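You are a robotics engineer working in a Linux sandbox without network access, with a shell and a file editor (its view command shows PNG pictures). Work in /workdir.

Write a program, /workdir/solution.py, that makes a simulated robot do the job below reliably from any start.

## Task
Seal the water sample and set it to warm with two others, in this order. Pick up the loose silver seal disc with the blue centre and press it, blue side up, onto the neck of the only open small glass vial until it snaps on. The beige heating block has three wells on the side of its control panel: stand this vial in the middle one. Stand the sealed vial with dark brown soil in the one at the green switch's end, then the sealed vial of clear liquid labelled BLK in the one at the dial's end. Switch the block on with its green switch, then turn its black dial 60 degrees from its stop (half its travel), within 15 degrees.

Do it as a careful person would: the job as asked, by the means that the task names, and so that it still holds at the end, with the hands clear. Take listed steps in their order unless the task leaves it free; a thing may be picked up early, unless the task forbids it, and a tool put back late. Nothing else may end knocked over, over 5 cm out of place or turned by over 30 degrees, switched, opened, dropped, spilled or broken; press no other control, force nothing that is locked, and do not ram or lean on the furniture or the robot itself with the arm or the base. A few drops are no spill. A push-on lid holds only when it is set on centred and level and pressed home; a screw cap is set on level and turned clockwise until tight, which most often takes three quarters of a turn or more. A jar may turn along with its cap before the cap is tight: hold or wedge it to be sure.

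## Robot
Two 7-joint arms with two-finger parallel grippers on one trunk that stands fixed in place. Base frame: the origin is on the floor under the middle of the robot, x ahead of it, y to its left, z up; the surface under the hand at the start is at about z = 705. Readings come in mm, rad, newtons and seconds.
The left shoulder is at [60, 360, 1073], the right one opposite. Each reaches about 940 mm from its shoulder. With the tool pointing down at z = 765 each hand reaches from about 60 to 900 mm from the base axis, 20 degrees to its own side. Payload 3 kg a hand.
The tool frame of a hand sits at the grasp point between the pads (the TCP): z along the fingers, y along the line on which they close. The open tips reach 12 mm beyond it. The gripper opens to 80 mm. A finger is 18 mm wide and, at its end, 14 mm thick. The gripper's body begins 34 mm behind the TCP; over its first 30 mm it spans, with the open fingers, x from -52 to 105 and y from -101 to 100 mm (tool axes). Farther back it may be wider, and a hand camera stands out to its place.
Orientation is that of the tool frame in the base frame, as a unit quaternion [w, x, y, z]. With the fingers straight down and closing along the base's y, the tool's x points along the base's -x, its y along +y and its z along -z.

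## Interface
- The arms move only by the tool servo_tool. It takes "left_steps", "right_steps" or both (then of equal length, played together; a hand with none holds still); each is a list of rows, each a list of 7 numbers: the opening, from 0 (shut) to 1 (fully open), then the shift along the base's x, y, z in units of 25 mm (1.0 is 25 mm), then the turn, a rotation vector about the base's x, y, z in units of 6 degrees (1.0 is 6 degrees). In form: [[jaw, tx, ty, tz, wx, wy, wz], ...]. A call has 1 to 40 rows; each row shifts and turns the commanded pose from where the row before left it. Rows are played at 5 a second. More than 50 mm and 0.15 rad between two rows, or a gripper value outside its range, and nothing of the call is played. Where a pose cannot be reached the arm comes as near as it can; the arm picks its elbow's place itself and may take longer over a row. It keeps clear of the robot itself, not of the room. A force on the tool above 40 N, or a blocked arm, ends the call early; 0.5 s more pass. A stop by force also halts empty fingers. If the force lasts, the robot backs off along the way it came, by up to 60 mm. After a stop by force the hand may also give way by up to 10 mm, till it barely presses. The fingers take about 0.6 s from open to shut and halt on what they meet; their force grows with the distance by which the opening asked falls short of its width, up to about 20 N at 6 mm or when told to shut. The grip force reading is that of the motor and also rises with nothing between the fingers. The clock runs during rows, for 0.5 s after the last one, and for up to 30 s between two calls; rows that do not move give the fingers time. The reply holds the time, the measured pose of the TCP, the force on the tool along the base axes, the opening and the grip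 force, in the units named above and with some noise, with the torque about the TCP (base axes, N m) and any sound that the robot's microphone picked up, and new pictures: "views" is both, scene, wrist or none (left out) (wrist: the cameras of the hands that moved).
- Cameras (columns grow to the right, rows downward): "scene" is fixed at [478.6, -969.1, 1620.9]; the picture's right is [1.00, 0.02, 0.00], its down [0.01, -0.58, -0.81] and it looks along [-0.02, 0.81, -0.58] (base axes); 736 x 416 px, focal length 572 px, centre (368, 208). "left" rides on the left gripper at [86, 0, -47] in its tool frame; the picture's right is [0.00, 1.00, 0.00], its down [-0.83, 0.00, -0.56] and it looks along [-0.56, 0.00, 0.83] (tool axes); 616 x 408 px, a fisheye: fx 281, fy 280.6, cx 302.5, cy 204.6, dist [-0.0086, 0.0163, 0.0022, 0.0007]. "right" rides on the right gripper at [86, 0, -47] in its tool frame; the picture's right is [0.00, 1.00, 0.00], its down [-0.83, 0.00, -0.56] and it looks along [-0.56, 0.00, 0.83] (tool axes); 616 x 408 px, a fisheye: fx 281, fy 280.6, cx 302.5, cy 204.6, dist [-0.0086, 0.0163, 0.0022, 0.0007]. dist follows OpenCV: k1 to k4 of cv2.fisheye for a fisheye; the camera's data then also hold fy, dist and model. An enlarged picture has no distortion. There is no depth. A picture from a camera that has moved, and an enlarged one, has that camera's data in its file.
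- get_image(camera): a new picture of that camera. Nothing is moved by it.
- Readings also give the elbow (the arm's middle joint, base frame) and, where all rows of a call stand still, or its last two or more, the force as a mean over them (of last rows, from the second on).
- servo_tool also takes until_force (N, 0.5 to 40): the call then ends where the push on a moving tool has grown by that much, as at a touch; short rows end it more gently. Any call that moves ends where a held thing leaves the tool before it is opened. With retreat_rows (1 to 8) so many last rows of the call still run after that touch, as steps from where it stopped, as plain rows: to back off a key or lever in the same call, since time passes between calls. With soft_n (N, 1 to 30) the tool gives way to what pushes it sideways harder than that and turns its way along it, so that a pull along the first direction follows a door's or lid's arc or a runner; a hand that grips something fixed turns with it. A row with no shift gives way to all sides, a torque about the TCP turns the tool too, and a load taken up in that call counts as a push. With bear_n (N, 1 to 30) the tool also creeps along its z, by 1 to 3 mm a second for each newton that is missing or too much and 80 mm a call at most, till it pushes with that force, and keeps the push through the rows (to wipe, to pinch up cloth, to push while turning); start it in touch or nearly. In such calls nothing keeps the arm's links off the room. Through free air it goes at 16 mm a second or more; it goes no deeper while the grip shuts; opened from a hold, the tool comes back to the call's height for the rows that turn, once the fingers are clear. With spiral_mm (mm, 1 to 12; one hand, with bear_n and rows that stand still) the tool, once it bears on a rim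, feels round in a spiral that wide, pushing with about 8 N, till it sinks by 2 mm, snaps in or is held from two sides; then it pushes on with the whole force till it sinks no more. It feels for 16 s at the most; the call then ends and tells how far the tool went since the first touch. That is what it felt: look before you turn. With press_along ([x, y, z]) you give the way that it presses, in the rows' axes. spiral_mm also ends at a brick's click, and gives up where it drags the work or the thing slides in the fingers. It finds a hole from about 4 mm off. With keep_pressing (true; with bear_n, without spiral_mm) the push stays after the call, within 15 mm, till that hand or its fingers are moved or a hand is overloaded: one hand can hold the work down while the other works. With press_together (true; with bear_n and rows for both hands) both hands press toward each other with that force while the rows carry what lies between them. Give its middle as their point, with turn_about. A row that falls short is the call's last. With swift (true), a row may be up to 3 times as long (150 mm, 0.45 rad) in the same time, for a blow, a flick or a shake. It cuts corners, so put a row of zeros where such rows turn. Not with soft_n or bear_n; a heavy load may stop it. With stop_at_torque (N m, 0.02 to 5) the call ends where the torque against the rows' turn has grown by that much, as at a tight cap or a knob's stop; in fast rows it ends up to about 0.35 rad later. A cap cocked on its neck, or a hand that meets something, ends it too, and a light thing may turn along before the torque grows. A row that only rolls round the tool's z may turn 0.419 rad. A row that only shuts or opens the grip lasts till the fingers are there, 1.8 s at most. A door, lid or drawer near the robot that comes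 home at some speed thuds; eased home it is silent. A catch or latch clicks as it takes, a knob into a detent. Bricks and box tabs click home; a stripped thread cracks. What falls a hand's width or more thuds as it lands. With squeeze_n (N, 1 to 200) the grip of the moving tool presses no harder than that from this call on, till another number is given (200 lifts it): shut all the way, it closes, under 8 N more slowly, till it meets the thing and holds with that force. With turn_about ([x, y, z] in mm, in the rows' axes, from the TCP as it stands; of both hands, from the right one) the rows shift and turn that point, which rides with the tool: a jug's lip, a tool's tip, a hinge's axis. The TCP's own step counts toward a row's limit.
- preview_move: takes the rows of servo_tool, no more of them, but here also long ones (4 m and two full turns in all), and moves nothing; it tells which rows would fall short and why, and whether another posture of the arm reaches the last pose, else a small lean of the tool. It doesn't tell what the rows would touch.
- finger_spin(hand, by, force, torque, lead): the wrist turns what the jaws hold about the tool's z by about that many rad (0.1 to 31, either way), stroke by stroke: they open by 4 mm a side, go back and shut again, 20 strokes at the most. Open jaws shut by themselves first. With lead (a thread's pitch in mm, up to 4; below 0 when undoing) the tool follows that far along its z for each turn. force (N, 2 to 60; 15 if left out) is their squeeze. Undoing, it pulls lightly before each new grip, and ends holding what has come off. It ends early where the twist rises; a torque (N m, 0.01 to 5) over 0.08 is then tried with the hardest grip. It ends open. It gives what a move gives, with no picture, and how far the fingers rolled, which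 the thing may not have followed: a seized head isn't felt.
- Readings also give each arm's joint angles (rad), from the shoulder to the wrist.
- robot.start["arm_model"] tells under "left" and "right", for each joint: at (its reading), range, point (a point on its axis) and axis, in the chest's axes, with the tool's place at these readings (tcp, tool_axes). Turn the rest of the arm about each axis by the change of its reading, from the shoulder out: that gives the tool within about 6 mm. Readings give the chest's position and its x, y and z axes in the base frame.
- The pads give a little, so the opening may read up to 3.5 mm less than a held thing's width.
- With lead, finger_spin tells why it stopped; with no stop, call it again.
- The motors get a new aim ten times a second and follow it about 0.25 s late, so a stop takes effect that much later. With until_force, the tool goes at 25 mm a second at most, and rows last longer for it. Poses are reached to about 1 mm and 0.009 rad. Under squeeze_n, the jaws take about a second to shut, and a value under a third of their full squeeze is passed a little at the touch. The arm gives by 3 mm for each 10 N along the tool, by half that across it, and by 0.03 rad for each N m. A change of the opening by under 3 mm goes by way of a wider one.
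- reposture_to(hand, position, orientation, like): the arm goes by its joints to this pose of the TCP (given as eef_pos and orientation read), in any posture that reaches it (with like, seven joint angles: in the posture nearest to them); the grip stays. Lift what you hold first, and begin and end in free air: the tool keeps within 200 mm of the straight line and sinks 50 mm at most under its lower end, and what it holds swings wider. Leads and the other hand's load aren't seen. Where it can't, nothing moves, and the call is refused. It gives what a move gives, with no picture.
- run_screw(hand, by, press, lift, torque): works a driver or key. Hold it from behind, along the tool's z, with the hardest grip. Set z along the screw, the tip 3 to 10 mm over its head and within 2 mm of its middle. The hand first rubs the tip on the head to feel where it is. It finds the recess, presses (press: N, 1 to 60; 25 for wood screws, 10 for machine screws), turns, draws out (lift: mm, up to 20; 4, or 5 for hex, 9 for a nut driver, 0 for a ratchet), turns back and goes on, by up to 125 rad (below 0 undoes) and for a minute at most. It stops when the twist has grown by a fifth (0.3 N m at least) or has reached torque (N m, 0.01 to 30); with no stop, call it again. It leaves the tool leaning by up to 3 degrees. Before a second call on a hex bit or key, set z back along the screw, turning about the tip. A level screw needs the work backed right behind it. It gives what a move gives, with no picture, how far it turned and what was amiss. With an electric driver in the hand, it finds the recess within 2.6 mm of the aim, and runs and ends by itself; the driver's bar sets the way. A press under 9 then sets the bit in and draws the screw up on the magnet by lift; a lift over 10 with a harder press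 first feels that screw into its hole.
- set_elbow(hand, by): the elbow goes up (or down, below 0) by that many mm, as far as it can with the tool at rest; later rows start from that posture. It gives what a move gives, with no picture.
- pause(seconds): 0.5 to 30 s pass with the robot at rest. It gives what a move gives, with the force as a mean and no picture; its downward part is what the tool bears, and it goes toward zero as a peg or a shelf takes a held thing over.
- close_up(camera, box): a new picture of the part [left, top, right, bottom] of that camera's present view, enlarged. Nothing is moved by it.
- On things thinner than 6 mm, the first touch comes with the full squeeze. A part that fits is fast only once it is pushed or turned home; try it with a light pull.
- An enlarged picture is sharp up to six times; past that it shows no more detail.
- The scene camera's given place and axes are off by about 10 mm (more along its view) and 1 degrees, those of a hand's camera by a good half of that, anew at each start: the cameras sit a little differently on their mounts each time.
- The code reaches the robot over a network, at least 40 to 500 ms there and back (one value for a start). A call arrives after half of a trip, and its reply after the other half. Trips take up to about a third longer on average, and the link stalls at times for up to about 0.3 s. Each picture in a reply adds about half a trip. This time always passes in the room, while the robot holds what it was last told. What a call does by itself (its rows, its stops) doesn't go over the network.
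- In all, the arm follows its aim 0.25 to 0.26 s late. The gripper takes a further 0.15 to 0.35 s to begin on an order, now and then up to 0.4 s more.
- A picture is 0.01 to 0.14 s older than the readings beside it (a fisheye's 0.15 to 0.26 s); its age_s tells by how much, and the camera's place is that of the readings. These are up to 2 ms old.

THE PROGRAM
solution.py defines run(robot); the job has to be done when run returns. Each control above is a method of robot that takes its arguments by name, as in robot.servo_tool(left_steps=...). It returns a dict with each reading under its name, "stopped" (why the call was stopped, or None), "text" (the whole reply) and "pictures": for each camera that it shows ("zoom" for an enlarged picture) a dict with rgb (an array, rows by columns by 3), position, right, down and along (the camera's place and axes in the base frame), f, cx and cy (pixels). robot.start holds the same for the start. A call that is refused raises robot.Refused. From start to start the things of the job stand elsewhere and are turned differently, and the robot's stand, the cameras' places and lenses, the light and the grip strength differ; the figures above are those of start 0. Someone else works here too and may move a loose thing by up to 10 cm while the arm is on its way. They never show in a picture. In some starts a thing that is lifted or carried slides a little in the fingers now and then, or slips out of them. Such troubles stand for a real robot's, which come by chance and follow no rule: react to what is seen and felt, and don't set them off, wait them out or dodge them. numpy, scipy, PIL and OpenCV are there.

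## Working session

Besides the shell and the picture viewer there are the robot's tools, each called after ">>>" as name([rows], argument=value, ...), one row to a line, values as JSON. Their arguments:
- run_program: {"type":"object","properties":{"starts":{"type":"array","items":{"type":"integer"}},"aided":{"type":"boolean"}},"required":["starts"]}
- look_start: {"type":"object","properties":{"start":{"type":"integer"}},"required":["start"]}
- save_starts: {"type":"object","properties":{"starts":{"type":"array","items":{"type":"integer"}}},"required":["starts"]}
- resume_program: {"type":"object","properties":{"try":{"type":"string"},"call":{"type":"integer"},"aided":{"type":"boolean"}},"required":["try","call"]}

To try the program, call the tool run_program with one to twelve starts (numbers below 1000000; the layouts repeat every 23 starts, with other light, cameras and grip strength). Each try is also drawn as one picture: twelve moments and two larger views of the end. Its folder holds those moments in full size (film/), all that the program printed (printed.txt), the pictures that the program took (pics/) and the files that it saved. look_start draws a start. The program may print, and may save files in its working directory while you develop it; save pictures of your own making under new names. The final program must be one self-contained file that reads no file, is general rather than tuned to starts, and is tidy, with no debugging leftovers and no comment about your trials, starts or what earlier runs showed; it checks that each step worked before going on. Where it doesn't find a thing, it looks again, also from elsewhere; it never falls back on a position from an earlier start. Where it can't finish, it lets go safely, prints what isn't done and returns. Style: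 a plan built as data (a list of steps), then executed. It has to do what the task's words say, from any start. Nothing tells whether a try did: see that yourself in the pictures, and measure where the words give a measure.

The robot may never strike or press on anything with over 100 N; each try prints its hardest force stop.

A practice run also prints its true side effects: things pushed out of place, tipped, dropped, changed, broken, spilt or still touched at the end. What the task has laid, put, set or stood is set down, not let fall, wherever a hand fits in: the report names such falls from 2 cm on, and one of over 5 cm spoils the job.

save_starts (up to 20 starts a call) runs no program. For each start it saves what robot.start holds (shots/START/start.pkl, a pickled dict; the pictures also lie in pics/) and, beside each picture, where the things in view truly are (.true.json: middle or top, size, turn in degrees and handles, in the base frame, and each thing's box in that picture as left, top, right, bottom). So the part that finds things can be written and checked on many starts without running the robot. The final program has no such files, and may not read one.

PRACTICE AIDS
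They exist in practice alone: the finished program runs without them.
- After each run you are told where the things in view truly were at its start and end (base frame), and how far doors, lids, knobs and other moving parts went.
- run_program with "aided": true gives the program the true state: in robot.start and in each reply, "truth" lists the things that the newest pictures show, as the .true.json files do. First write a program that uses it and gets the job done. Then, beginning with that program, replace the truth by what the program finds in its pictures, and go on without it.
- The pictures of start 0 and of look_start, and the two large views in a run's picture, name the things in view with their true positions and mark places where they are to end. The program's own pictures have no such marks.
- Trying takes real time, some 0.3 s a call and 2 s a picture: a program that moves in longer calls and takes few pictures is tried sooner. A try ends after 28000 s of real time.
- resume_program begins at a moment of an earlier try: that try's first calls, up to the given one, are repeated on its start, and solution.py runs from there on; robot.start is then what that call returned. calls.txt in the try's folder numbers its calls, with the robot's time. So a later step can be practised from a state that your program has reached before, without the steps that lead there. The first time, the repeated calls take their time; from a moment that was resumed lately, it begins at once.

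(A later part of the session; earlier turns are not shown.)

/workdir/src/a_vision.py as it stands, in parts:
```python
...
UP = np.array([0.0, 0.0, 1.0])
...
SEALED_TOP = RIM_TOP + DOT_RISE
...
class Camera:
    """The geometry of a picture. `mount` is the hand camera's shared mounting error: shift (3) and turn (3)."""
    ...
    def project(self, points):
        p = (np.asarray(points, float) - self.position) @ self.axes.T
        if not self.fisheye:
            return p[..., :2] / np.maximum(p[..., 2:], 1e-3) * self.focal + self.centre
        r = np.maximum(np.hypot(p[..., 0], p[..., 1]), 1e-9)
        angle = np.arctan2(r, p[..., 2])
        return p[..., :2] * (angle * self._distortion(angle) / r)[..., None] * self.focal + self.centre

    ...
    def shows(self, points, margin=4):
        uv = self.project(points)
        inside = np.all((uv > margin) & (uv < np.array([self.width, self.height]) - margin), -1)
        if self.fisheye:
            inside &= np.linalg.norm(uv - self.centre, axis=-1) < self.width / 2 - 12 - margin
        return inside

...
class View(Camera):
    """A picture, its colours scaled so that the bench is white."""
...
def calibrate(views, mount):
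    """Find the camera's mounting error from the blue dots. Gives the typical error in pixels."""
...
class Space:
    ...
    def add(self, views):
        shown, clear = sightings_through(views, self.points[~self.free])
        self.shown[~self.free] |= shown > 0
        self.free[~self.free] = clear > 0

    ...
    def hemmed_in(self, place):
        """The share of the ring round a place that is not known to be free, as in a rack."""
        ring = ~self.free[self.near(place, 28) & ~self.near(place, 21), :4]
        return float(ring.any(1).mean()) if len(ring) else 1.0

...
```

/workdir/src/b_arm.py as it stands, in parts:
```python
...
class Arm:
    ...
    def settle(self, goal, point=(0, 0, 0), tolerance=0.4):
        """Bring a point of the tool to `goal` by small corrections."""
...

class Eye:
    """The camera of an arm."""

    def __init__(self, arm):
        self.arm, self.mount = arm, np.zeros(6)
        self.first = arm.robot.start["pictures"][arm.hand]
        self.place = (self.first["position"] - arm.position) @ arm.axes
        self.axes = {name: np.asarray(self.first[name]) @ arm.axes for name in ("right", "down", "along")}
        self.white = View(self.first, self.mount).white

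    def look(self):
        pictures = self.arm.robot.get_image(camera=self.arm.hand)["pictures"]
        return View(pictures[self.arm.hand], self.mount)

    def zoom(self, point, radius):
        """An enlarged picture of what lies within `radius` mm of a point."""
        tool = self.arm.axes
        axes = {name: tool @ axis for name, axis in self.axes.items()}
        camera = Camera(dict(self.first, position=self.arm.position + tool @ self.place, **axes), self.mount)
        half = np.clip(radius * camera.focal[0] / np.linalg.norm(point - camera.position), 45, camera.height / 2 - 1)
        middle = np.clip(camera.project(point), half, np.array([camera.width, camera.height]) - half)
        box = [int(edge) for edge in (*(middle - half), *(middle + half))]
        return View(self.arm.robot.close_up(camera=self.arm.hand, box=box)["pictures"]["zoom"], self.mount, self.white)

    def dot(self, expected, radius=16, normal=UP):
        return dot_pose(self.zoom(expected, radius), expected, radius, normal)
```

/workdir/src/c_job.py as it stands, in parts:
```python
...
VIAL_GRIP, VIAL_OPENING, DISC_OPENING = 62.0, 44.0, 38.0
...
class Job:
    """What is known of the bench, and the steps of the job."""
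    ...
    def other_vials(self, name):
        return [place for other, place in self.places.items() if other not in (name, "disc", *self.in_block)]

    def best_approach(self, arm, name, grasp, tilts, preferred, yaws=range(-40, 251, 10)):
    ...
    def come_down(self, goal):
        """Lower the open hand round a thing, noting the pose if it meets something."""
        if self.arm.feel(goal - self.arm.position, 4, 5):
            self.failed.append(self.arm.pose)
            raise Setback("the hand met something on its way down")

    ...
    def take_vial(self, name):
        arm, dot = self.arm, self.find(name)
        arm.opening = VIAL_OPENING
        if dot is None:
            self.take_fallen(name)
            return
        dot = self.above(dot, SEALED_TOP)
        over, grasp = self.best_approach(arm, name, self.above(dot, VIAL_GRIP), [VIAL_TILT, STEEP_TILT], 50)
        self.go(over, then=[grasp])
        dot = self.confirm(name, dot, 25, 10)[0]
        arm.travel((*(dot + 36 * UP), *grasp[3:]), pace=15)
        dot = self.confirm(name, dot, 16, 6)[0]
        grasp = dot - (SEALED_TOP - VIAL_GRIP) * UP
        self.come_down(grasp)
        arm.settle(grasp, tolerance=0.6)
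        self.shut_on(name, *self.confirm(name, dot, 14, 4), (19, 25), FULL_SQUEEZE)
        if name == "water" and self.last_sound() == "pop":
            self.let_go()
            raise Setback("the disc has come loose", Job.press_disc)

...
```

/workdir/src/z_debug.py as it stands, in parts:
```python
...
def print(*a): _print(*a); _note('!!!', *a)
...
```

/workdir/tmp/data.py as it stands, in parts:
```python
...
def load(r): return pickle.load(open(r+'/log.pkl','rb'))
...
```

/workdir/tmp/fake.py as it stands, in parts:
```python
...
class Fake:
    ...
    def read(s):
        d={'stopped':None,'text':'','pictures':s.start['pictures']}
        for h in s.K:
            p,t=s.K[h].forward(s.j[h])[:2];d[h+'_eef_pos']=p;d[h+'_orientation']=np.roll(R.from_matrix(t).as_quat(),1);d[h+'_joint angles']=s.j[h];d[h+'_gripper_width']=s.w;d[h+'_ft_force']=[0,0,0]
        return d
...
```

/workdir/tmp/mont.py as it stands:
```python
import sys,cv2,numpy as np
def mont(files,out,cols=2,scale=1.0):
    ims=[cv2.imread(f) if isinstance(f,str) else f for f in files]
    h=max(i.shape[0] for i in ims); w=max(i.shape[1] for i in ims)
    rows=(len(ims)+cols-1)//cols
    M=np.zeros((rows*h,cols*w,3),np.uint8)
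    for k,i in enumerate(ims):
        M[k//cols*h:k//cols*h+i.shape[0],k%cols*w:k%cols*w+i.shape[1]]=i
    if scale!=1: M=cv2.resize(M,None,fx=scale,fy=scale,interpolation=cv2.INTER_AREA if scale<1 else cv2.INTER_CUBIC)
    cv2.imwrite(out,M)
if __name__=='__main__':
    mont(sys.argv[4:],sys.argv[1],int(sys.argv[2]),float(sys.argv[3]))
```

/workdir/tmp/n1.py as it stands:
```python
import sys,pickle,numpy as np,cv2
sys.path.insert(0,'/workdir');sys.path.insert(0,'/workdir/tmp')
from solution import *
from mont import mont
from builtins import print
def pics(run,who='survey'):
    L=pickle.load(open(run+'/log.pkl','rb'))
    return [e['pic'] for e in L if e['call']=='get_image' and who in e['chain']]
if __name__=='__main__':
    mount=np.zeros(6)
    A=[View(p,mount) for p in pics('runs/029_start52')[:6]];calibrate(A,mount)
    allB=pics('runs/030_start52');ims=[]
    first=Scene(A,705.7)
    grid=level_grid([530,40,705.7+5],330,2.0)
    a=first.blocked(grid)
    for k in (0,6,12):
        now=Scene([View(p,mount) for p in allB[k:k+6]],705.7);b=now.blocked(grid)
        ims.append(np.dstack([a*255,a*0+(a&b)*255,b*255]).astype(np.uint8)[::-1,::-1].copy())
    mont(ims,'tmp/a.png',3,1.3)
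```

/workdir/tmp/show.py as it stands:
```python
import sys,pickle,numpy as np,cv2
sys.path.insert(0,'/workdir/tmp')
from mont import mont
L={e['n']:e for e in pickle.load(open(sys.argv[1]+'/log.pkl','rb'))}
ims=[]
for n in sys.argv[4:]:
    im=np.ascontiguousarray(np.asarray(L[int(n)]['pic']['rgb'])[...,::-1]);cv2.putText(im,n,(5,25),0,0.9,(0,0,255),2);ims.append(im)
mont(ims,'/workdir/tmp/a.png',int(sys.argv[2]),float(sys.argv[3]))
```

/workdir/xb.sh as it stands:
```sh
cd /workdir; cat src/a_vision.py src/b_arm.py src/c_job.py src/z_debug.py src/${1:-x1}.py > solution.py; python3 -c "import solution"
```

>>> run_program(starts=[9,12,14], aided=true)

```text
start 9: the program ran to its end; ended at 498 s after 232 calls; force stops 0; side effects: none; picture: runs/040_start9/film.png
truly, at the start (base frame, mm): uncrimped water vial middle [430.0, -120.0, 742.0], turned -90.0 degrees; middle front block well top [831.0, 60.0, 791.0], turned -90.0 degrees; uncrimped soil vial middle [430.0, 50.0, 742.0], turned -90.0 degrees; left front block well top [831.0, 102.0, 791.0], turned -90.0 degrees; blank headspace vial middle [394.0, 85.0, 743.0], turned -95.0 degrees; right front block well top [831.0, 18.0, 791.0], turned -90.0 degrees; heating block switch middle [744.0, 132.0, 747.0], turned to -7.0 degrees (shut -7.0, open 7.0); block temperature dial middle [742.0, 0.0, 752.0], turned to 0.0 degrees (shut 0.0, open 120.0); crimper lever middle [861.0, -228.0, 1029.0], turned to -0.0 degrees (shut 0.0, open 60.0); crimper jaw middle [810.0, -200.0, 838.0], slid to -0.0 (shut 0.0, open 27.0); yellow tube cap middle [584.0, 224.0, 803.0], turned -84.0 degrees; dispenser plunger middle [870.0, -430.0, 1007.0], slid to -0.0 (shut 0.0, open 28.0); solvent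 beaker middle [580.0, -280.0, 741.0], turned -90.0 degrees; headspace vial middle [618.0, -112.0, 747.0], turned -107.0 degrees; headspace vial middle [618.0, -76.0, 747.0], turned -94.0 degrees; empty tube middle [616.0, 224.0, 759.0], turned -76.0 degrees
truly, at the end (base frame, mm): uncrimped water vial middle [708.0, 108.0, 716.0], turned -162.0 degrees; middle front block well top [831.0, 60.0, 791.0], turned -90.0 degrees; uncrimped soil vial middle [430.0, 50.0, 742.0], turned -90.0 degrees; left front block well top [831.0, 102.0, 791.0], turned -90.0 degrees; blank headspace vial middle [394.0, 85.0, 743.0], turned -95.0 degrees; right front block well top [831.0, 18.0, 791.0], turned -90.0 degrees; heating block switch middle [744.0, 132.0, 747.0], turned to -7.0 degrees (shut -7.0, open 7.0); block temperature dial middle [742.0, 0.0, 752.0], turned to 0.0 degrees (shut 0.0, open 120.0); crimp cap middle [430.0, 50.0, 782.0], turned -90.0 degrees; yellow tube cap middle [584.0, 224.0, 803.0], turned -84.0 degrees; orange-capped sample tube middle [584.0, 192.0, 759.0], turned -100.0 degrees; yellow-capped sample tube middle [584.0, 224.0, 757.0], turned -84.0 degrees; empty tube middle [616.0, 192.0, 759.0], turned -96.0 degrees; green-capped sample tube middle [584.0, 256.0, 759.0], turned -71.0 degrees; empty tube middle [616.0, 224.0, 759.0], turned -76.0 degrees; headspace vial middle [618.0, 33.0, 747.0], turned -104.0 degrees
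truly, parts that move: heating block switch turns from -7 (shut) to 7 (open) degrees: -7 at the start, -7 to -7 on the way, -7 at the end; block temperature dial turns from 0 (shut) to 120 (open) degrees: 0 at the start, 0 to 0 on the way, 0 at the end; crimper lever turns from 0 (shut) to 60 (open) degrees: -0 at the start, -0 to -0 on the way, -0 at the end; crimper jaw slides from 0 (shut) to 27 (open) mm: -0 at the start, -0 to -0 on the way, -0 at the end; dispenser plunger slides from 0 (shut) to 28 (open) mm: -0 at the start, -0 to -0 on the way, -0 at the end; vortex speed dial turns from 0 (shut) to 120 (open) degrees: 0 at the start, 0 to 0 on the way, 0 at the end
stand the water vial in the middle well: TEST drop water lying=False at [627.1 120.2 902.7]
pick up the water vial: the water vial is not to be seen
pick up the water vial: the water vial is not to be seen
pick up the water vial: the water vial is not to be seen
pick up the water vial: the water vial is not to be seen
pick up the water vial: the water vial is not to be seen
pick up the water vial: the hand met something on its way down
pick up the water vial: the water vial is not to be seen
Not done: pick up the water vial; lift the water vial; stand the water vial in the middle well; check the middle well; pick up the soil vial; lift the soil vial; stand the soil vial in the well at the switch's end; check the well at the switch's end; pick up the BLK vial; lift the BLK vial; stand the BLK vial in the well at the dial's end; check the well at the dial's end; take the hand clear

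start 12: the program ran to its end; ended at 800 s after 457 calls; force stops 0; side effects: none; picture: runs/040_start12/film.png
truly, at the start (base frame, mm): uncrimped water vial middle [480.0, -120.0, 742.0], turned -90.0 degrees; middle front block well top [881.0, 60.0, 791.0], turned -90.0 degrees; uncrimped soil vial middle [480.0, 50.0, 742.0], turned -90.0 degrees; left front block well top [881.0, 102.0, 791.0], turned -90.0 degrees; blank headspace vial middle [444.0, 264.0, 743.0], turned -122.0 degrees; right front block well top [881.0, 18.0, 791.0], turned -90.0 degrees; heating block switch middle [794.0, 132.0, 747.0], turned to -7.0 degrees (shut -7.0, open 7.0); block temperature dial middle [792.0, 0.0, 752.0], turned to 0.0 degrees (shut 0.0, open 120.0); yellow tube cap middle [634.0, 224.0, 803.0], turned -84.0 degrees; blue-capped sample tube middle [634.0, 288.0, 759.0], turned -108.0 degrees; red-capped sample tube middle [634.0, 320.0, 759.0], turned -108.0 degrees; green-capped sample tube middle [634.0, 256.0, 759.0], turned -71.0 degrees; empty tube middle [666.0, 288.0, 759.0], turned -100.0 degrees; empty tube middle [666.0, 320.0, 759.0], turned -87.0 degrees; yellow-capped sample tube middle [634.0, 224.0, 757.0], turned -84.0 degrees; empty tube middle [666.0, 224.0, 759.0], turned -76.0 degrees
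truly, at the end (base frame, mm): uncrimped water vial middle [880.0, 61.0, 828.0], turned -171.0 degrees; middle front block well top [881.0, 60.0, 791.0], turned -90.0 degrees; uncrimped soil vial middle [881.0, 103.0, 828.0], turned -115.0 degrees; left front block well top [881.0, 102.0, 791.0], turned -90.0 degrees; blank headspace vial middle [880.0, 17.0, 829.0], turned 177.0 degrees; right front block well top [881.0, 18.0, 791.0], turned -90.0 degrees; heating block switch middle [794.0, 132.0, 747.0], turned to -7.0 degrees (shut -7.0, open 7.0); block temperature dial middle [792.0, 0.0, 752.0], turned to 0.0 degrees (shut 0.0, open 120.0); yellow tube cap middle [635.0, 224.0, 803.0], turned -84.0 degrees; orange-capped sample tube middle [635.0, 192.0, 759.0], turned -100.0 degrees; yellow-capped sample tube middle [635.0, 224.0, 757.0], turned -84.0 degrees; empty tube middle [667.0, 192.0, 759.0], turned -96.0 degrees; green-capped sample tube middle [635.0, 256.0, 759.0], turned -71.0 degrees; empty tube middle [667.0, 224.0, 759.0], turned -76.0 degrees; blue-capped sample tube middle [635.0, 288.0, 759.0], turned -108.0 degrees; headspace vial middle [668.0, 32.0, 747.0], turned -105.0 degrees
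truly, parts that move: heating block switch turns from -7 (shut) to 7 (open) degrees: -7 at the start, -7 to -7 on the way, -7 at the end; block temperature dial turns from 0 (shut) to 120 (open) degrees: 0 at the start, 0 to 0 on the way, 0 at the end; crimper jaw slides from 0 (shut) to 27 (open) mm: -0 at the start, -0 to -0 on the way, -0 at the end; crimper lever turns from 0 (shut) to 60 (open) degrees: -0 at the start, -0 to -0 on the way, -0 at the end
stand the water vial in the middle well: TEST drop water lying=False at [687.9 110.9 902.2]
lift the water vial: it has been stood on a free place, for a better hold
stand the soil vial in the well at the switch's end: TEST drop soil lying=True at [493.2  75.2 841.3]
pick up the soil vial: the hand met something on its way down
lift the soil vial: it has been laid on a free place, for a better hold
pick up the soil vial: the hand met something on its way down
lift the soil vial: it has been stood on a free place, for a better hold
stand the BLK vial in the well at the dial's end: TEST drop blank lying=False at [649.   91.9 902.3]
pick up the BLK vial: the hand met something on its way down
lift the BLK vial: it has been stood on a free place, for a better hold

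start 14: the program ran to its end; ended at 858 s after 534 calls; force stops 0; side effects: hs blank was dropped, not set down; hs open was dropped, not set down; picture: runs/040_start14/film.png
truly, at the start (base frame, mm): uncrimped water vial middle [430.0, -70.0, 742.0], turned -90.0 degrees; middle front block well top [831.0, 110.0, 791.0], turned -90.0 degrees; uncrimped soil vial middle [430.0, 100.0, 742.0], turned -90.0 degrees; left front block well top [831.0, 152.0, 791.0], turned -90.0 degrees; blank headspace vial middle [310.0, 242.0, 743.0], turned -125.0 degrees; right front block well top [831.0, 68.0, 791.0], turned -90.0 degrees; heating block switch middle [744.0, 182.0, 747.0], turned to -7.0 degrees (shut -7.0, open 7.0); block temperature dial middle [742.0, 50.0, 752.0], turned to 0.0 degrees (shut 0.0, open 120.0); yellow tube cap middle [584.0, 274.0, 803.0], turned -84.0 degrees; orange-capped sample tube middle [584.0, 242.0, 759.0], turned -100.0 degrees; crimp cap middle [430.0, 100.0, 782.0], turned -90.0 degrees; green-capped sample tube middle [584.0, 306.0, 759.0], turned -71.0 degrees; yellow-capped sample tube middle [584.0, 274.0, 757.0], turned -84.0 degrees; solvent beaker middle [580.0, -230.0, 741.0], turned -90.0 degrees; blue-capped sample tube middle [584.0, 338.0, 759.0], turned -108.0 degrees; empty tube middle [616.0, 242.0, 759.0], turned -96.0 degrees
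truly, at the end (base frame, mm): uncrimped water vial middle [831.0, 110.0, 828.0], turned -130.0 degrees; middle front block well top [831.0, 110.0, 791.0], turned -90.0 degrees; uncrimped soil vial middle [830.0, 153.0, 828.0], turned -154.0 degrees; left front block well top [831.0, 152.0, 791.0], turned -90.0 degrees; blank headspace vial middle [829.0, 69.0, 829.0], turned -169.0 degrees; right front block well top [831.0, 68.0, 791.0], turned -90.0 degrees; heating block switch middle [744.0, 182.0, 747.0], turned to -7.0 degrees (shut -7.0, open 7.0); block temperature dial middle [742.0, 50.0, 752.0], turned to 0.0 degrees (shut 0.0, open 120.0); yellow tube cap middle [584.0, 274.0, 803.0], turned -84.0 degrees; orange-capped sample tube middle [584.0, 242.0, 759.0], turned -100.0 degrees; headspace vial middle [616.0, 82.0, 747.0], turned -108.0 degrees; empty tube middle [616.0, 241.0, 759.0], turned -94.0 degrees; crimped oil vial middle [582.0, 10.0, 747.0], turned -104.0 degrees; headspace vial middle [618.0, 46.0, 747.0], turned -67.0 degrees; yellow-capped sample tube middle [584.0, 274.0, 757.0], turned -84.0 degrees; empty tube middle [616.0, 274.0, 759.0], turned -76.0 degrees
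truly, parts that move: heating block switch turns from -7 (shut) to 7 (open) degrees: -7 at the start, -7 to -7 on the way, -7 at the end; block temperature dial turns from 0 (shut) to 120 (open) degrees: 0 at the start, 0 to 0 on the way, 0 at the end; crimper jaw slides from 0 (shut) to 27 (open) mm: -0 at the start, -0 to -0 on the way, -0 at the end
stand the water vial in the middle well: TEST drop water lying=False at [682. 162. 898.]
pick up the water vial: the water is not to be seen where it was
pick up the water vial: the hand met something on its way down
stand the soil vial in the well at the switch's end: TEST drop soil lying=True at [477.4 102.8 840.4]
pick up the soil vial: the hand met something on its way down
lift the soil vial: a move fell short (stopped in row 8 (left hand): the held thing left the tool; the commanded pose is now the measured one)
pick up the soil vial: the hand met something on its way down
lift the soil vial: it has been laid on a free place, for a better hold
lift the soil vial: it has been stood on a free place, for a better hold
stand the soil vial in the well at the switch's end: a move fell short (None)
stand the BLK vial in the well at the dial's end: TEST drop blank lying=False at [678.2 120.8 901.8]
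pick up the BLK vial: the hand met something on its way down
pick up the BLK vial: the hand met something on its way down
pick up the BLK vial: the blank is not to be seen where it was
pick up the BLK vial: the hand met something on its way down
pick up the BLK vial: the blank is not to be seen where it was
```

```bash
cd /workdir; for s in 12 14; do grep -v "get_image\|close_up\|settle\|dot_pose\|views_from\|recognise" runs/040_start$s/trace.txt | grep -B4 "met something\|fell short (None\|seen where" | grep "best_app\|TOUCH\|!!!\|carry\|swivel" | cut -c1-130; echo; done
```

```text
    = best_approach (np.float64(26.315778154729344), -20.0)
206 shift<feel<come_down t344 [550.8  95.4 744.6] F [-0.7 -0.2  0.5] w 32.9 el 62 row 3: TOUCH
!!! pick up the soil vial: the hand met something on its way down
    = best_approach (np.float64(39.871866079183064), -20.0)
278 shift<feel<come_down t503 [480.3  17.4 719.7] F [0.4 0.  0.3] w 33.0 el 37 row 6: TOUCH
!!! pick up the soil vial: the hand met something on its way down
    = best_approach (40, 40.0)
387 shift<feel<come_down t694 [646.8  93.6 768.6] F [-1.3  0.   0.7] w 44.2 el 51 row 11: TOUCH
!!! pick up the BLK vial: the hand met something on its way down

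    = best_approach (180, 10.0)
!!! pick up the water vial: the water is not to be seen where it was
121 shift<feel<come_down t176 [662.  154.6 770.4] F [0.  0.8 0.1] w 44.3 el 91 row 11: TOUCH
!!! pick up the water vial: the hand met something on its way down
    = best_approach (np.float64(43.103177518424104), -20.0)
228 shift<feel<come_down t334 [536.6 136.6 756.9] F [0.  0.2 0. ] w 33.4 el 58 row 24: TOUCH
!!! pick up the soil vial: the hand met something on its way down
    = best_approach (np.float64(45.10121537540164), -20.0)
282 shift<feel<come_down t452 [535.2 141.6 785.6] F [ 0.3 -0.4 -0.4] w 32.4 el 65 row 17: TOUCH
!!! pick up the soil vial: the hand met something on its way down
!!! stand the soil vial in the well at the switch's end: a move fell short (None)
    = best_approach (40, 40.0)
439 shift<feel<come_down t717 [665.6 123.  784.7] F [-1.  -0.6 -0.3] w 44.3 el 52 row 9: TOUCH
!!! pick up the BLK vial: the hand met something on its way down
453 shift<feel<come_down t736 [666.9 123.6 766.8] F [ 0.2 -0.1  0.9] w 44.3 el 152 row 11: TOUCH
!!! pick up the BLK vial: the hand met something on its way down
    = best_approach (160, 10.0)
!!! pick up the BLK vial: the blank is not to be seen where it was
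    = best_approach (40, 40.0)
479 shift<feel<come_down t778 [667.1 124.9 785.1] F [0.6 0.1 1. ] w 44.3 el 68 row 8: TOUCH
!!! pick up the BLK vial: the hand met something on its way down
    = best_approach (200, 10.0)
!!! pick up the BLK vial: the blank is not to be seen where it was
```

```bash
cd /workdir; grep -v "get_image\|close_up\|settle\|views_from\|swivel\|prepare" runs/040_start14/trace.txt | grep -B7 "fell short (None\|seen where" | cut -c1-125
```

```text
    = best_approach (180, 10.0)
100 travel<go<take_vial t145 [660.9 151.3 863.8] F [ 0.   1.2 -0.5] w 44.3 el 99 
    = dot_pose ([661.44, 153.09, 779.58], [0.5, -0.2])
102 travel<take_vial t147 [662.6 153.3 815.9] F [-0.6 -0.2 -1.1] w 44.3 el 96 
    = dot_pose ([660.93, 152.58, 779.68], [0.5, -0.4])
104 shift<feel<come_down t150 [660. 151. 765.] F [-0.1 -0.1 -1. ] w 44.3 el 93 
    = dot_pose None
!!! pick up the water vial: the water is not to be seen where it was
--
381 travel<go<carry_to t640 [526.7 140.5 902.1] F [ 0.8 -0.5 -0.8] w 21.8 el 124 
382 travel<go<carry_to t642 [723.3 150.6 911.1] F [ 0.7  0.3 -0.9] w 21.8 el 187 
    = dot_pose ([724.22, 149.73, 926.03], [-1.0, -1.1])
    = gauge ([10.24, 1.04, -10.9], [36.5, 1.2, -44.1])
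    = dot_pose ([724.22, 149.56, 926.08], [-1.0, -1.0])
    = gauge ([10.25, 1.21, -10.96], [36.6, 1.2, -44.1])
388 travel<go<stand_vial t648 [738.3 150.7 910.2] F [ 0.8  0.4 -0.5] w 21.8 el 267 
!!! stand the soil vial in the well at the switch's end: a move fell short (None)
--
    = best_approach (160, 10.0)
461 travel<go<take_vial t753 [664.8 123.7 863.6] F [ 0.2 -0.4 -0.4] w 44.3 el 119 
    = dot_pose ([665.06, 123.52, 779.84], [0.5, -0.7])
463 travel<take_vial t755 [664.6 123.4 816.9] F [ 0.3  0.  -0.1] w 44.3 el 114 
    = dot_pose ([664.63, 123.7, 779.72], [0.4, -0.7])
465 shift<feel<come_down t758 [665.  123.4 763.5] F [ 0.3 -0.6  0.6] w 44.3 el 112 
    = dot_pose None
!!! pick up the BLK vial: the blank is not to be seen where it was
--
    = best_approach (200, 10.0)
487 travel<go<take_vial t796 [663.2 121.9 865.8] F [ 0.3 -0.5 -0.6] w 44.3 el 114 
    = dot_pose ([664.8, 123.57, 779.76], [0.6, -0.1])
489 travel<take_vial t798 [665.5 124.6 814.7] F [ 0.3  0.4 -0.2] w 44.3 el 108 
    = dot_pose ([665.01, 123.43, 779.01], [0.6, -0.3])
491 shift<feel<come_down t801 [666.  123.2 765.4] F [-0.1  0.1  0.8] w 44.3 el 108 
    = dot_pose None
!!! pick up the BLK vial: the blank is not to be seen where it was
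```

```bash
cd /workdir; awk '$1==383,$1==398' runs/040_start14/trace.txt | grep -v "dot_pose\|gauge" | cut -c1-125; python3 - <<'E'
import pickle
L=pickle.load(open('runs/040_start14/log.pkl','rb'))
for e in L:
    if e['n'] in (382,387,388): print(e['n'],e['reply']['left_joint angles'], [l[:200] for l in e['reply']['text'].split('\n') if 'short' in l or 'note' in l or 'row' in l])
print([e['n'] for e in L if e['call']=='close_up' and (104<e['n']<112 or 465<e['n']<472)])
E
python3 tmp/show.py runs/040_start14 3 0.6 $(grep -B1 "dot_pose None" runs/040_start14/trace.txt | grep "close_up.*confirm" | cut -d' ' -f1)
```

```text
    = best_swivel (3.67, 2.7, 5)
385 reposture<prepare<go t644 [723.3 150.5 911.3] F [-0.5  0.   0.7] w 21.8 el 182 
386 reposture<prepare<go t645 [723.5 150.8 911.3] F [-0.1  1.6  0.7] w 21.8 el 164 
387 reposture<prepare<go t646 [723.5 150.9 911.1] F [0.5 0.7 0.4] w 21.8 el 146 
388 travel<go<stand_vial t648 [738.3 150.7 910.2] F [ 0.8  0.4 -0.5] w 21.8 el 267 
!!! stand the soil vial in the well at the switch's end: a move fell short (None)
389 lost_hold t650 [738.3 150.8 909.9] F [0.3 0.4 0.4] w 21.8 el 267 
    = best_swivel (1.39, 1.39, 0)
390 travel<go<carry_to t652 [724.7 150.3 913. ] F [-0.5 -0.3  0.1] w 21.7 el 202 
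    = best_swivel (4.05, 2.53, 7)
393 reposture<prepare<go t653 [724.7 150.4 913. ] F [ 0.3 -0.8 -0.2] w 21.7 el 196 
394 reposture<prepare<go t654 [724.9 150.  913.2] F [-0.9  0.1  0.2] w 21.7 el 176 
395 reposture<prepare<go t656 [724.6 150.4 912.8] F [-0.3  0.1  0.4] w 21.7 el 160 
396 reposture<prepare<go t657 [724.9 150.6 912.7] F [ 0.  -0.6 -0.3] w 21.7 el 135 
397 travel<go<stand_vial t660 [830.1 152.  906.4] F [ 0.3  0.  -0.4] w 21.7 el 220 
398 close_up zoom<stand_vial<_drop
382 [-2.14, -0.66, 2.41, 2.044, -0.183, -0.009, -2.276] []
387 [-1.99, -0.763, 2.349, 2.004, 0.639, 0.028, -2.946] []
388 [-2.656, -0.578, 2.859, 1.99, -0.571, -0.134, -2.424] ['left hand out of reach, approached as far as the arm can: row 7 (row 7: joint 3 at its end (1 is at the shoulder); short by 10.0 mm and 0.0 rad)']
[106, 467]
```

View /workdir/tmp/a.png

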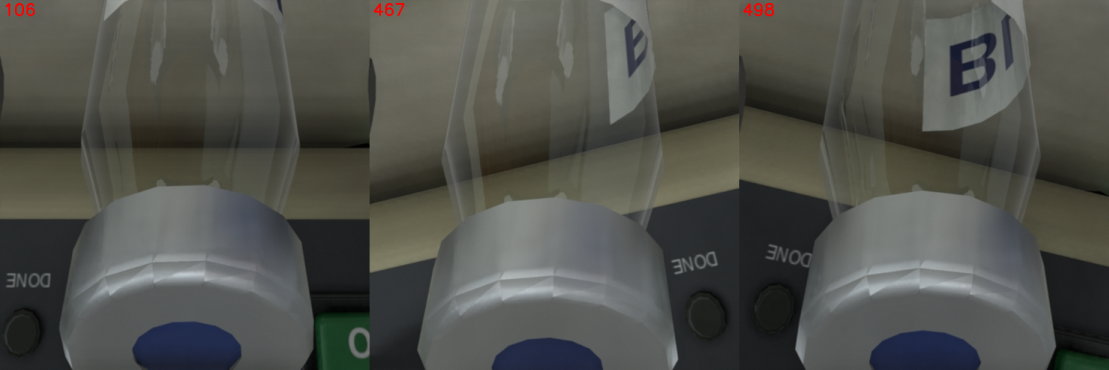

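```bash
cd /workdir; cat > tmp/n11.py <<'E'
from n1 import *
import glob,types,re
np.set_printoptions(precision=1,suppress=True)
rows=[]
for run in sorted(glob.glob('runs/02[679]_start*')+glob.glob('runs/03[789]_start*')+glob.glob('runs/040_start*')):
    L=pickle.load(open(run+'/log.pkl','rb'));G=[e for e in L if e['call']=='get_image']
    mount=np.zeros(6);V=[View(e['pic'],mount) for e in G[:6]];calibrate(V,mount)
    r=[e for e in L if e['n']<G[0]['n'] and 'left_eef_pos' in e['reply']][-1]['reply']
    R=Rotation.from_quat(np.roll(r['left_orientation'],-1)).as_matrix();p=np.array(r['left_eef_pos']);v=V[0]
    out=[]
    for tilt,g in ((40,14),(10,14),(40,19),(20,10)):
        t=np.radians(tilt);n=np.array([np.sin(t),0,-np.cos(t)]);far=g*n+4.5*np.array([-np.cos(t),0,-np.sin(t)])
        out.append(v.height-v.project(p+R@far)[1])
    rows.append((run[5:],v.focal[1].round(),v.centre[1].round(),v.height,((v.position-p)@R),np.array(out)))
for r in sorted(rows,key=lambda r:r[-1][0])[:8]+sorted(rows,key=lambda r:r[-1][0])[-2:]: print(*r)
print(len(rows))
E
python3 tmp/n11.py
```

```text
040_start14 281.0 205.0 408 [ 77.    1.8 -34.1] [ 8.4 -2.  -2.9 11.3]
029_start45 281.0 205.0 408 [ 78.6  -5.8 -35.8] [11.1  0.5  0.4 13.4]
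027_start34 281.0 205.0 408 [ 79.4   1.  -35.6] [14.   3.6  3.3 16.5]
038_start12 281.0 205.0 408 [ 81.7  -2.5 -36.7] [14.9  4.7  4.7 17.2]
040_start12 281.0 205.0 408 [ 81.4  -2.7 -37.1] [16.1  5.8  5.9 18.3]
029_start42 281.0 205.0 408 [ 83.2   4.  -39.2] [20.5 10.1 11.  22.2]
029_start46 281.0 205.0 408 [ 88.2   4.6 -41.3] [22.  12.1 13.2 23.6]
027_start35 281.0 205.0 408 [ 89.4  -0.2 -42.4] [26.2 16.3 17.6 27.6]
038_start3 281.0 205.0 408 [ 85.6  -1.8 -53.2] [61.8 49.5 55.2 60.6]
039_start10 281.0 205.0 408 [ 84.3  -1.5 -57.6] [74.3 61.2 68.5 72.1]
37
```

```bash
cd /workdir; ls shots | tr '\n' ' '; cat > tmp/n12.py <<'E'
from n1 import *
import glob
np.set_printoptions(precision=1,suppress=True,linewidth=160)
P=[]
for f in glob.glob('shots/*/start.pkl'):
    s=pickle.load(open(f,'rb'))
    for h in ('left','right'):
        p=s['pictures'][h];R=Rotation.from_quat(np.roll(s[h+'_orientation'],-1)).as_matrix()
        al=np.array(p['along'])@R;rt=np.array(p['right'])@R
        P.append(np.r_[(np.array(p['position'])-s[h+'_eef_pos'])@R,np.degrees(np.arctan2(-al[0],al[2])),np.degrees(al[1]),np.degrees(rt[0]),p['f'],p['cy'],p['cx']])
P=np.array(P);print(len(P));print(P.min(0),P.max(0),P.mean(0),P.std(0),sep='\n');print(np.sort(P[::2,2]));print(np.sort(P[::2,0]));print(np.sort(P[::2,3]))
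E
python3 tmp/n12.py
```

```text
0 1 10 11 12 13 14 15 16 17 18 19 2 20 21 22 3 4 5 6 7 8 9 46
[ 84.7  -0.8 -48.   34.1  -0.1  -0.1 281.  204.6 302.5]
[ 87.6   1.  -45.4  34.3   0.1   0.1 281.  204.6 302.5]
[ 85.8   0.  -47.1  34.2  -0.   -0.  281.  204.6 302.5]
[0.7 0.6 0.6 0.  0.  0.  0.  0.  0. ]
[-47.  -46.9 -46.9 -46.8 -46.8 -46.8 -46.8 -46.8 -46.8 -46.8 -46.8 -46.8 -46.7 -46.6 -46.6 -46.6 -46.6 -46.5 -46.4 -46.3 -46.3 -46.1 -45.4]
[84.8 85.  85.1 85.1 85.1 85.2 85.3 85.4 85.4 85.5 85.7 85.8 85.9 85.9 86.3 86.4 86.5 86.5 86.7 86.8 86.8 86.8 87.6]
[34.1 34.1 34.1 34.1 34.2 34.2 34.2 34.2 34.2 34.2 34.2 34.2 34.2 34.2 34.2 34.2 34.2 34.2 34.3 34.3 34.3 34.3 34.3]
```

```bash
cd /workdir; python3 - <<'E'
p='src/b_arm.py';s=open(p).read()
old=s[s.index('class Eye:'):s.index('    def dot(self')]
new='''class Eye:
    """The camera of an arm. `camera` is its geometry in the tool frame."""

    def __init__(self, arm):
        self.arm, self.mount = arm, np.zeros(6)
        first = arm.robot.start["pictures"][arm.hand]
        axes = {name: np.asarray(first[name]) @ arm.axes for name in ("right", "down", "along")}
        self.camera = Camera(dict(first, position=(first["position"] - arm.position) @ arm.axes, **axes), self.mount)
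        self.white = View(first, self.mount).white

    def look(self):
        pictures = self.arm.robot.get_image(camera=self.arm.hand)["pictures"]
        return View(pictures[self.arm.hand], self.mount)

    def zoom(self, point, radius):
        """An enlarged picture of what lies within `radius` mm of a point."""
        arm, camera = self.arm, self.camera
        point = (point - arm.position) @ arm.axes
        half = np.clip(radius * camera.focal[0] / np.linalg.norm(point - camera.position), 45, camera.height / 2 - 1)
        middle = np.clip(camera.project(point), half, np.array([camera.width, camera.height]) - half)
        box = [int(edge) for edge in (*(middle - half), *(middle + half))]
        return View(arm.robot.close_up(camera=arm.hand, box=box)["pictures"]["zoom"], self.mount, self.white)

    def in_view(self, point):
        """A point between the fingers, moved toward their tips as far as the camera needs to show all round it."""
        choices = point + np.outer(np.arange(8), (0.6, 0, 0.8))
        return next((choice for choice in choices if self.camera.shows(choice, 28)), choices[-1])

'''
s=s.replace(old,new);open(p,'w').write(s)
p='src/c_job.py';s=open(p).read()
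s=s.replace('''        grasp = dot - (SEALED_TOP - VIAL_GRIP) * UP
        self.come_down(grasp)
        arm.settle(grasp, tolerance=0.6)
''','''        hold = self.eye.in_view((SEALED_TOP - VIAL_GRIP) * UP @ arm.axes)
        self.come_down(dot - arm.axes @ hold)
        arm.settle(dot, hold, 0.6)
''')
s=s.replace('''        return [place for other, place in self.places.items() if other not in (name, "disc", *self.in_block)]
''','''        racked = [dot for dot in self.first_scene.dots if dot[2] > self.bench + 60 and self.space.hemmed_in(dot) > 0.75]
        return racked + [place for other, place in self.places.items() if other not in (name, "disc", *self.in_block)]
''')
open(p,'w').write(s)
E
cat > src/x5.py <<'E'

def run(robot, _run=run):
    rng = np.random.default_rng(int(robot.start['right_eef_pos'][0] * 10)); done = set()
    def shove(job, name):
        a = rng.uniform(0, 6.28); d = rng.uniform(40, 100) * np.array([np.cos(a), np.sin(a), 0])
        job.places[name] = job.places[name] + d; print('TEST moved', name, d.round())
    find, rim = Job.find, Job.locate_rim
    def find2(job, name):
        late = rng.uniform() < 0.5 and name not in done
        if name not in done and not late: shove(job, name)
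        done.add(name); r = find(job, name)
        if late: shove(job, name); r = job.places[name]
        return r
    def rim2(job):
        if 'rim' not in done: done.add('rim'); done.add('water'); shove(job, 'water')
        return rim(job)
    Job.find, Job.locate_rim = find2, rim2
    _run(robot)
E
sh xb.sh x5
```

```text
(no output)
```

>>> run_program(starts=[14,45,17,19], aided=true)

```text
start 14: the program ran to its end; ended at 343 s after 254 calls; force stops 0; side effects: none; picture: runs/041_start14/film.png
truly, at the start (base frame, mm): uncrimped water vial middle [430.0, -70.0, 742.0], turned -90.0 degrees; middle front block well top [831.0, 110.0, 791.0], turned -90.0 degrees; uncrimped soil vial middle [430.0, 100.0, 742.0], turned -90.0 degrees; left front block well top [831.0, 152.0, 791.0], turned -90.0 degrees; blank headspace vial middle [310.0, 242.0, 743.0], turned -125.0 degrees; right front block well top [831.0, 68.0, 791.0], turned -90.0 degrees; heating block switch middle [744.0, 182.0, 747.0], turned to -7.0 degrees (shut -7.0, open 7.0); block temperature dial middle [742.0, 50.0, 752.0], turned to 0.0 degrees (shut 0.0, open 120.0); yellow tube cap middle [584.0, 274.0, 803.0], turned -84.0 degrees; orange-capped sample tube middle [584.0, 242.0, 759.0], turned -100.0 degrees; crimp cap middle [430.0, 100.0, 782.0], turned -90.0 degrees; green-capped sample tube middle [584.0, 306.0, 759.0], turned -71.0 degrees; yellow-capped sample tube middle [584.0, 274.0, 757.0], turned -84.0 degrees; solvent beaker middle [580.0, -230.0, 741.0], turned -90.0 degrees; blue-capped sample tube middle [584.0, 338.0, 759.0], turned -108.0 degrees; empty tube middle [616.0, 242.0, 759.0], turned -96.0 degrees
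truly, at the end (base frame, mm): uncrimped water vial middle [830.0, 111.0, 828.0], turned -134.0 degrees; middle front block well top [831.0, 110.0, 791.0], turned -90.0 degrees; uncrimped soil vial middle [831.0, 153.0, 828.0], turned -150.0 degrees; left front block well top [831.0, 152.0, 791.0], turned -90.0 degrees; blank headspace vial middle [831.0, 69.0, 829.0], turned 127.0 degrees; right front block well top [831.0, 68.0, 791.0], turned -90.0 degrees; heating block switch middle [745.0, 182.0, 747.0], turned to 7.0 degrees (shut -7.0, open 7.0); block temperature dial middle [742.0, 50.0, 752.0], turned to 60.4 degrees (shut 0.0, open 120.0); yellow tube cap middle [584.0, 274.0, 803.0], turned -84.0 degrees; orange-capped sample tube middle [584.0, 242.0, 759.0], turned -100.0 degrees; headspace vial middle [618.0, 82.0, 747.0], turned -105.0 degrees; empty tube middle [616.0, 242.0, 759.0], turned -96.0 degrees; crimped oil vial middle [582.0, 10.0, 747.0], turned -104.0 degrees; headspace vial middle [618.0, 46.0, 747.0], turned -68.0 degrees; yellow-capped sample tube middle [584.0, 274.0, 757.0], turned -84.0 degrees; empty tube middle [616.0, 274.0, 759.0], turned -76.0 degrees
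truly, parts that move: heating block switch turns from -7 (shut) to 7 (open) degrees: -7 at the start, -7 to 7 on the way, 7 at the end; block temperature dial turns from 0 (shut) to 120 (open) degrees: 0 at the start, 0 to 60.4 on the way, 60.4 at the end; crimper jaw slides from 0 (shut) to 27 (open) mm: -0 at the start, -0 to -0 on the way, -0 at the end
TEST moved disc [ 46. -55.   0.]
pick up the disc: the disc is not to be seen where it was
TEST moved water [63. 46.  0.]
TEST moved soil [ 5. 76.  0.]
TEST moved blank [-67.  23.   0.]

start 45: the program ran to its end; ended at 349 s after 202 calls; force stops 0; side effects: none; picture: runs/041_start45/film.png
truly, at the start (base frame, mm): uncrimped water vial middle [380.0, -20.0, 742.0], turned -90.0 degrees; middle front block well top [781.0, 160.0, 791.0], turned -90.0 degrees; uncrimped soil vial middle [380.0, 150.0, 742.0], turned -90.0 degrees; left front block well top [781.0, 202.0, 791.0], turned -90.0 degrees; blank headspace vial middle [474.0, 245.0, 743.0], turned -1.0 degrees; right front block well top [781.0, 118.0, 791.0], turned -90.0 degrees; heating block switch middle [694.0, 232.0, 747.0], turned to -7.0 degrees (shut -7.0, open 7.0); block temperature dial middle [692.0, 100.0, 752.0], turned to 0.0 degrees (shut 0.0, open 120.0); yellow tube cap middle [534.0, 324.0, 803.0], turned -84.0 degrees; crimper lever middle [811.0, -128.0, 1029.0], turned to -0.0 degrees (shut 0.0, open 60.0); crimper jaw middle [760.0, -100.0, 838.0], slid to -0.0 (shut 0.0, open 27.0); empty tube middle [566.0, 324.0, 759.0], turned -76.0 degrees; green-capped sample tube middle [534.0, 356.0, 759.0], turned -71.0 degrees; empty tube middle [566.0, 292.0, 759.0], turned -96.0 degrees; empty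 tube middle [566.0, 388.0, 759.0], turned -100.0 degrees; orange-capped sample tube middle [534.0, 292.0, 759.0], turned -100.0 degrees
truly, at the end (base frame, mm): uncrimped water vial middle [780.0, 159.0, 828.0], turned -138.0 degrees; middle front block well top [781.0, 160.0, 791.0], turned -90.0 degrees; uncrimped soil vial middle [782.0, 201.0, 828.0], turned -150.0 degrees; left front block well top [781.0, 202.0, 791.0], turned -90.0 degrees; blank headspace vial middle [474.0, 245.0, 743.0], turned -1.0 degrees; right front block well top [781.0, 118.0, 791.0], turned -90.0 degrees; heating block switch middle [694.0, 232.0, 747.0], turned to -7.0 degrees (shut -7.0, open 7.0); block temperature dial middle [692.0, 100.0, 752.0], turned to 0.0 degrees (shut 0.0, open 120.0); crimp cap middle [780.0, 159.0, 868.0], turned -139.0 degrees; crimp cap middle [782.0, 201.0, 868.0], turned -150.0 degrees; headspace vial middle [568.0, 132.0, 747.0], turned -105.0 degrees; yellow tube cap middle [534.0, 324.0, 803.0], turned -84.0 degrees; empty tube middle [566.0, 292.0, 759.0], turned -96.0 degrees; headspace vial middle [568.0, 96.0, 747.0], turned -68.0 degrees; orange-capped sample tube middle [534.0, 292.0, 759.0], turned -100.0 degrees; empty tube middle [566.0, 324.0, 759.0], turned -76.0 degrees
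truly, parts that move: heating block switch turns from -7 (shut) to 7 (open) degrees: -7 at the start, -7 to -7 on the way, -7 at the end; block temperature dial turns from 0 (shut) to 120 (open) degrees: 0 at the start, 0 to 0 on the way, 0 at the end; crimper lever turns from 0 (shut) to 60 (open) degrees: -0 at the start, -0 to -0 on the way, -0 at the end; crimper jaw slides from 0 (shut) to 27 (open) mm: -0 at the start, -0 to -0 on the way, -0 at the end
TEST moved disc [-26.  37.   0.]
pick up the disc: the disc is not to be seen where it was
TEST moved water [-8. 52.  0.]
set the disc on the open vial: a move fell short (stopped in row 11 (left hand): the held thing left the tool; the commanded pose is now the measured one)
TEST moved soil [10. 48.  0.]
TEST moved blank [-10.  47.   0.]
pick up the BLK vial: a move fell short (None)
pick up the BLK vial: a move fell short (None)
pick up the BLK vial: a move fell short (None)
pick up the BLK vial: a move fell short (None)
pick up the BLK vial: a move fell short (None)
pick up the BLK vial: a move fell short (None)
pick up the BLK vial: a move fell short (None)
a move fell short (None)
Not done: pick up the BLK vial; lift the BLK vial; stand the BLK vial in the well at the dial's end; check the well at the dial's end; switch the block on; turn the dial by 60 degrees; take the hand clear

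start 17: the program ran to its end; ended at 346 s after 236 calls; force stops 0; side effects: none; picture: runs/041_start17/film.png
truly, at the start (base frame, mm): uncrimped water vial middle [480.0, -120.0, 742.0], turned -90.0 degrees; middle front block well top [881.0, 60.0, 791.0], turned -90.0 degrees; uncrimped soil vial middle [480.0, 50.0, 742.0], turned -90.0 degrees; left front block well top [881.0, 102.0, 791.0], turned -90.0 degrees; blank headspace vial middle [450.0, 224.0, 743.0], turned -159.0 degrees; right front block well top [881.0, 18.0, 791.0], turned -90.0 degrees; heating block switch middle [794.0, 132.0, 747.0], turned to -7.0 degrees (shut -7.0, open 7.0); block temperature dial middle [792.0, 0.0, 752.0], turned to 0.0 degrees (shut 0.0, open 120.0); yellow tube cap middle [634.0, 224.0, 803.0], turned -84.0 degrees; solvent beaker middle [630.0, -280.0, 741.0], turned -90.0 degrees; crimp cap middle [480.0, 50.0, 782.0], turned -90.0 degrees; headspace vial middle [668.0, -112.0, 747.0], turned -107.0 degrees; crimper lever middle [911.0, -228.0, 1029.0], turned to -0.0 degrees (shut 0.0, open 60.0); headspace vial middle [668.0, -76.0, 747.0], turned -94.0 degrees; orange-capped sample tube middle [634.0, 192.0, 759.0], turned -100.0 degrees; green-capped sample tube middle [634.0, 256.0, 759.0], turned -71.0 degrees
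truly, at the end (base frame, mm): uncrimped water vial middle [879.0, 61.0, 828.0], turned -138.0 degrees; middle front block well top [881.0, 60.0, 791.0], turned -90.0 degrees; uncrimped soil vial middle [881.0, 101.0, 828.0], turned -150.0 degrees; left front block well top [881.0, 102.0, 791.0], turned -90.0 degrees; blank headspace vial middle [880.0, 18.0, 829.0], turned 163.0 degrees; right front block well top [881.0, 18.0, 791.0], turned -90.0 degrees; heating block switch middle [795.0, 132.0, 747.0], turned to 7.0 degrees (shut -7.0, open 7.0); block temperature dial middle [792.0, 0.0, 752.0], turned to 60.4 degrees (shut 0.0, open 120.0); yellow tube cap middle [634.0, 224.0, 803.0], turned -84.0 degrees; orange-capped sample tube middle [634.0, 192.0, 759.0], turned -100.0 degrees; yellow-capped sample tube middle [634.0, 224.0, 757.0], turned -84.0 degrees; empty tube middle [666.0, 192.0, 759.0], turned -96.0 degrees; green-capped sample tube middle [634.0, 256.0, 759.0], turned -71.0 degrees; empty tube middle [666.0, 224.0, 759.0], turned -76.0 degrees; blue-capped sample tube middle [634.0, 288.0, 759.0], turned -108.0 degrees; headspace vial middle [668.0, 32.0, 747.0], turned -105.0 degrees
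truly, parts that move: heating block switch turns from -7 (shut) to 7 (open) degrees: -7 at the start, -7 to 7 on the way, 7 at the end; block temperature dial turns from 0 (shut) to 120 (open) degrees: 0 at the start, 0 to 60.4 on the way, 60.4 at the end; crimper lever turns from 0 (shut) to 60 (open) degrees: -0 at the start, -0 to -0 on the way, -0 at the end; crimper jaw slides from 0 (shut) to 27 (open) mm: -0 at the start, -0 to -0 on the way, -0 at the end; vortex speed dial turns from 0 (shut) to 120 (open) degrees: 0 at the start, 0 to 0 on the way, 0 at the end
TEST moved disc [ 32. -79.   0.]
pick up the disc: the disc is not to be seen where it was
TEST moved water [49. 67.  0.]
TEST moved soil [-25. -48.   0.]
TEST moved blank [-69.  40.   0.]
pick up the BLK vial: the blank is not to be seen where it was

start 19: the program ran to its end; ended at 350 s after 247 calls; force stops 0; side effects: none; picture: runs/041_start19/film.png
truly, at the start (base frame, mm): uncrimped water vial middle [430.0, -70.0, 742.0], turned -90.0 degrees; middle front block well top [831.0, 110.0, 791.0], turned -90.0 degrees; uncrimped soil vial middle [430.0, 100.0, 742.0], turned -90.0 degrees; left front block well top [831.0, 152.0, 791.0], turned -90.0 degrees; blank headspace vial middle [366.0, 242.0, 743.0], turned -129.0 degrees; right front block well top [831.0, 68.0, 791.0], turned -90.0 degrees; heating block switch middle [744.0, 182.0, 747.0], turned to -7.0 degrees (shut -7.0, open 7.0); block temperature dial middle [742.0, 50.0, 752.0], turned to 0.0 degrees (shut 0.0, open 120.0); crimper lever middle [861.0, -178.0, 1029.0], turned to -0.0 degrees (shut 0.0, open 60.0); crimper jaw middle [810.0, -150.0, 838.0], slid to -0.0 (shut 0.0, open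 27.0); yellow tube cap middle [584.0, 274.0, 803.0], turned -84.0 degrees; headspace vial middle [618.0, -62.0, 747.0], turned -107.0 degrees; headspace vial middle [618.0, -26.0, 747.0], turned -94.0 degrees; blue-capped sample tube middle [584.0, 338.0, 759.0], turned -108.0 degrees; green-capped sample tube middle [584.0, 306.0, 759.0], turned -71.0 degrees; red-capped sample tube middle [584.0, 370.0, 759.0], turned -108.0 degrees
truly, at the end (base frame, mm): uncrimped water vial middle [830.0, 111.0, 828.0], turned -140.0 degrees; middle front block well top [831.0, 110.0, 791.0], turned -90.0 degrees; uncrimped soil vial middle [830.0, 153.0, 828.0], turned -150.0 degrees; left front block well top [831.0, 152.0, 791.0], turned -90.0 degrees; blank headspace vial middle [829.0, 66.0, 829.0], turned -168.0 degrees; right front block well top [831.0, 68.0, 791.0], turned -90.0 degrees; heating block switch middle [745.0, 182.0, 747.0], turned to 7.0 degrees (shut -7.0, open 7.0); block temperature dial middle [742.0, 50.0, 752.0], turned to 60.3 degrees (shut 0.0, open 120.0); yellow tube cap middle [584.0, 274.0, 803.0], turned -84.0 degrees; orange-capped sample tube middle [584.0, 242.0, 759.0], turned -100.0 degrees; headspace vial middle [618.0, 82.0, 747.0], turned -105.0 degrees; empty tube middle [616.0, 242.0, 759.0], turned -96.0 degrees; crimped oil vial middle [582.0, 10.0, 747.0], turned -104.0 degrees; yellow-capped sample tube middle [584.0, 274.0, 757.0], turned -84.0 degrees; headspace vial middle [618.0, 46.0, 747.0], turned -68.0 degrees; empty tube middle [616.0, 274.0, 759.0], turned -76.0 degrees
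truly, parts that move: heating block switch turns from -7 (shut) to 7 (open) degrees: -7 at the start, -7 to 7 on the way, 7 at the end; block temperature dial turns from 0 (shut) to 120 (open) degrees: 0 at the start, 0 to 60.3 on the way, 60.3 at the end; crimper lever turns from 0 (shut) to 60 (open) degrees: -0 at the start, -0 to -0 on the way, -0 at the end; crimper jaw slides from 0 (shut) to 27 (open) mm: -0 at the start, -0 to -0 on the way, -0 at the end
TEST moved disc [50. -6.  0.]
pick up the disc: the disc is not to be seen where it was
TEST moved water [13. 54.  0.]
TEST moved soil [37. 71.  0.]
pick up the soil vial: the soil is not to be seen where it was
TEST moved blank [ 32. -61.   0.]
pick up the BLK vial: the blank is not to be seen where it was
```

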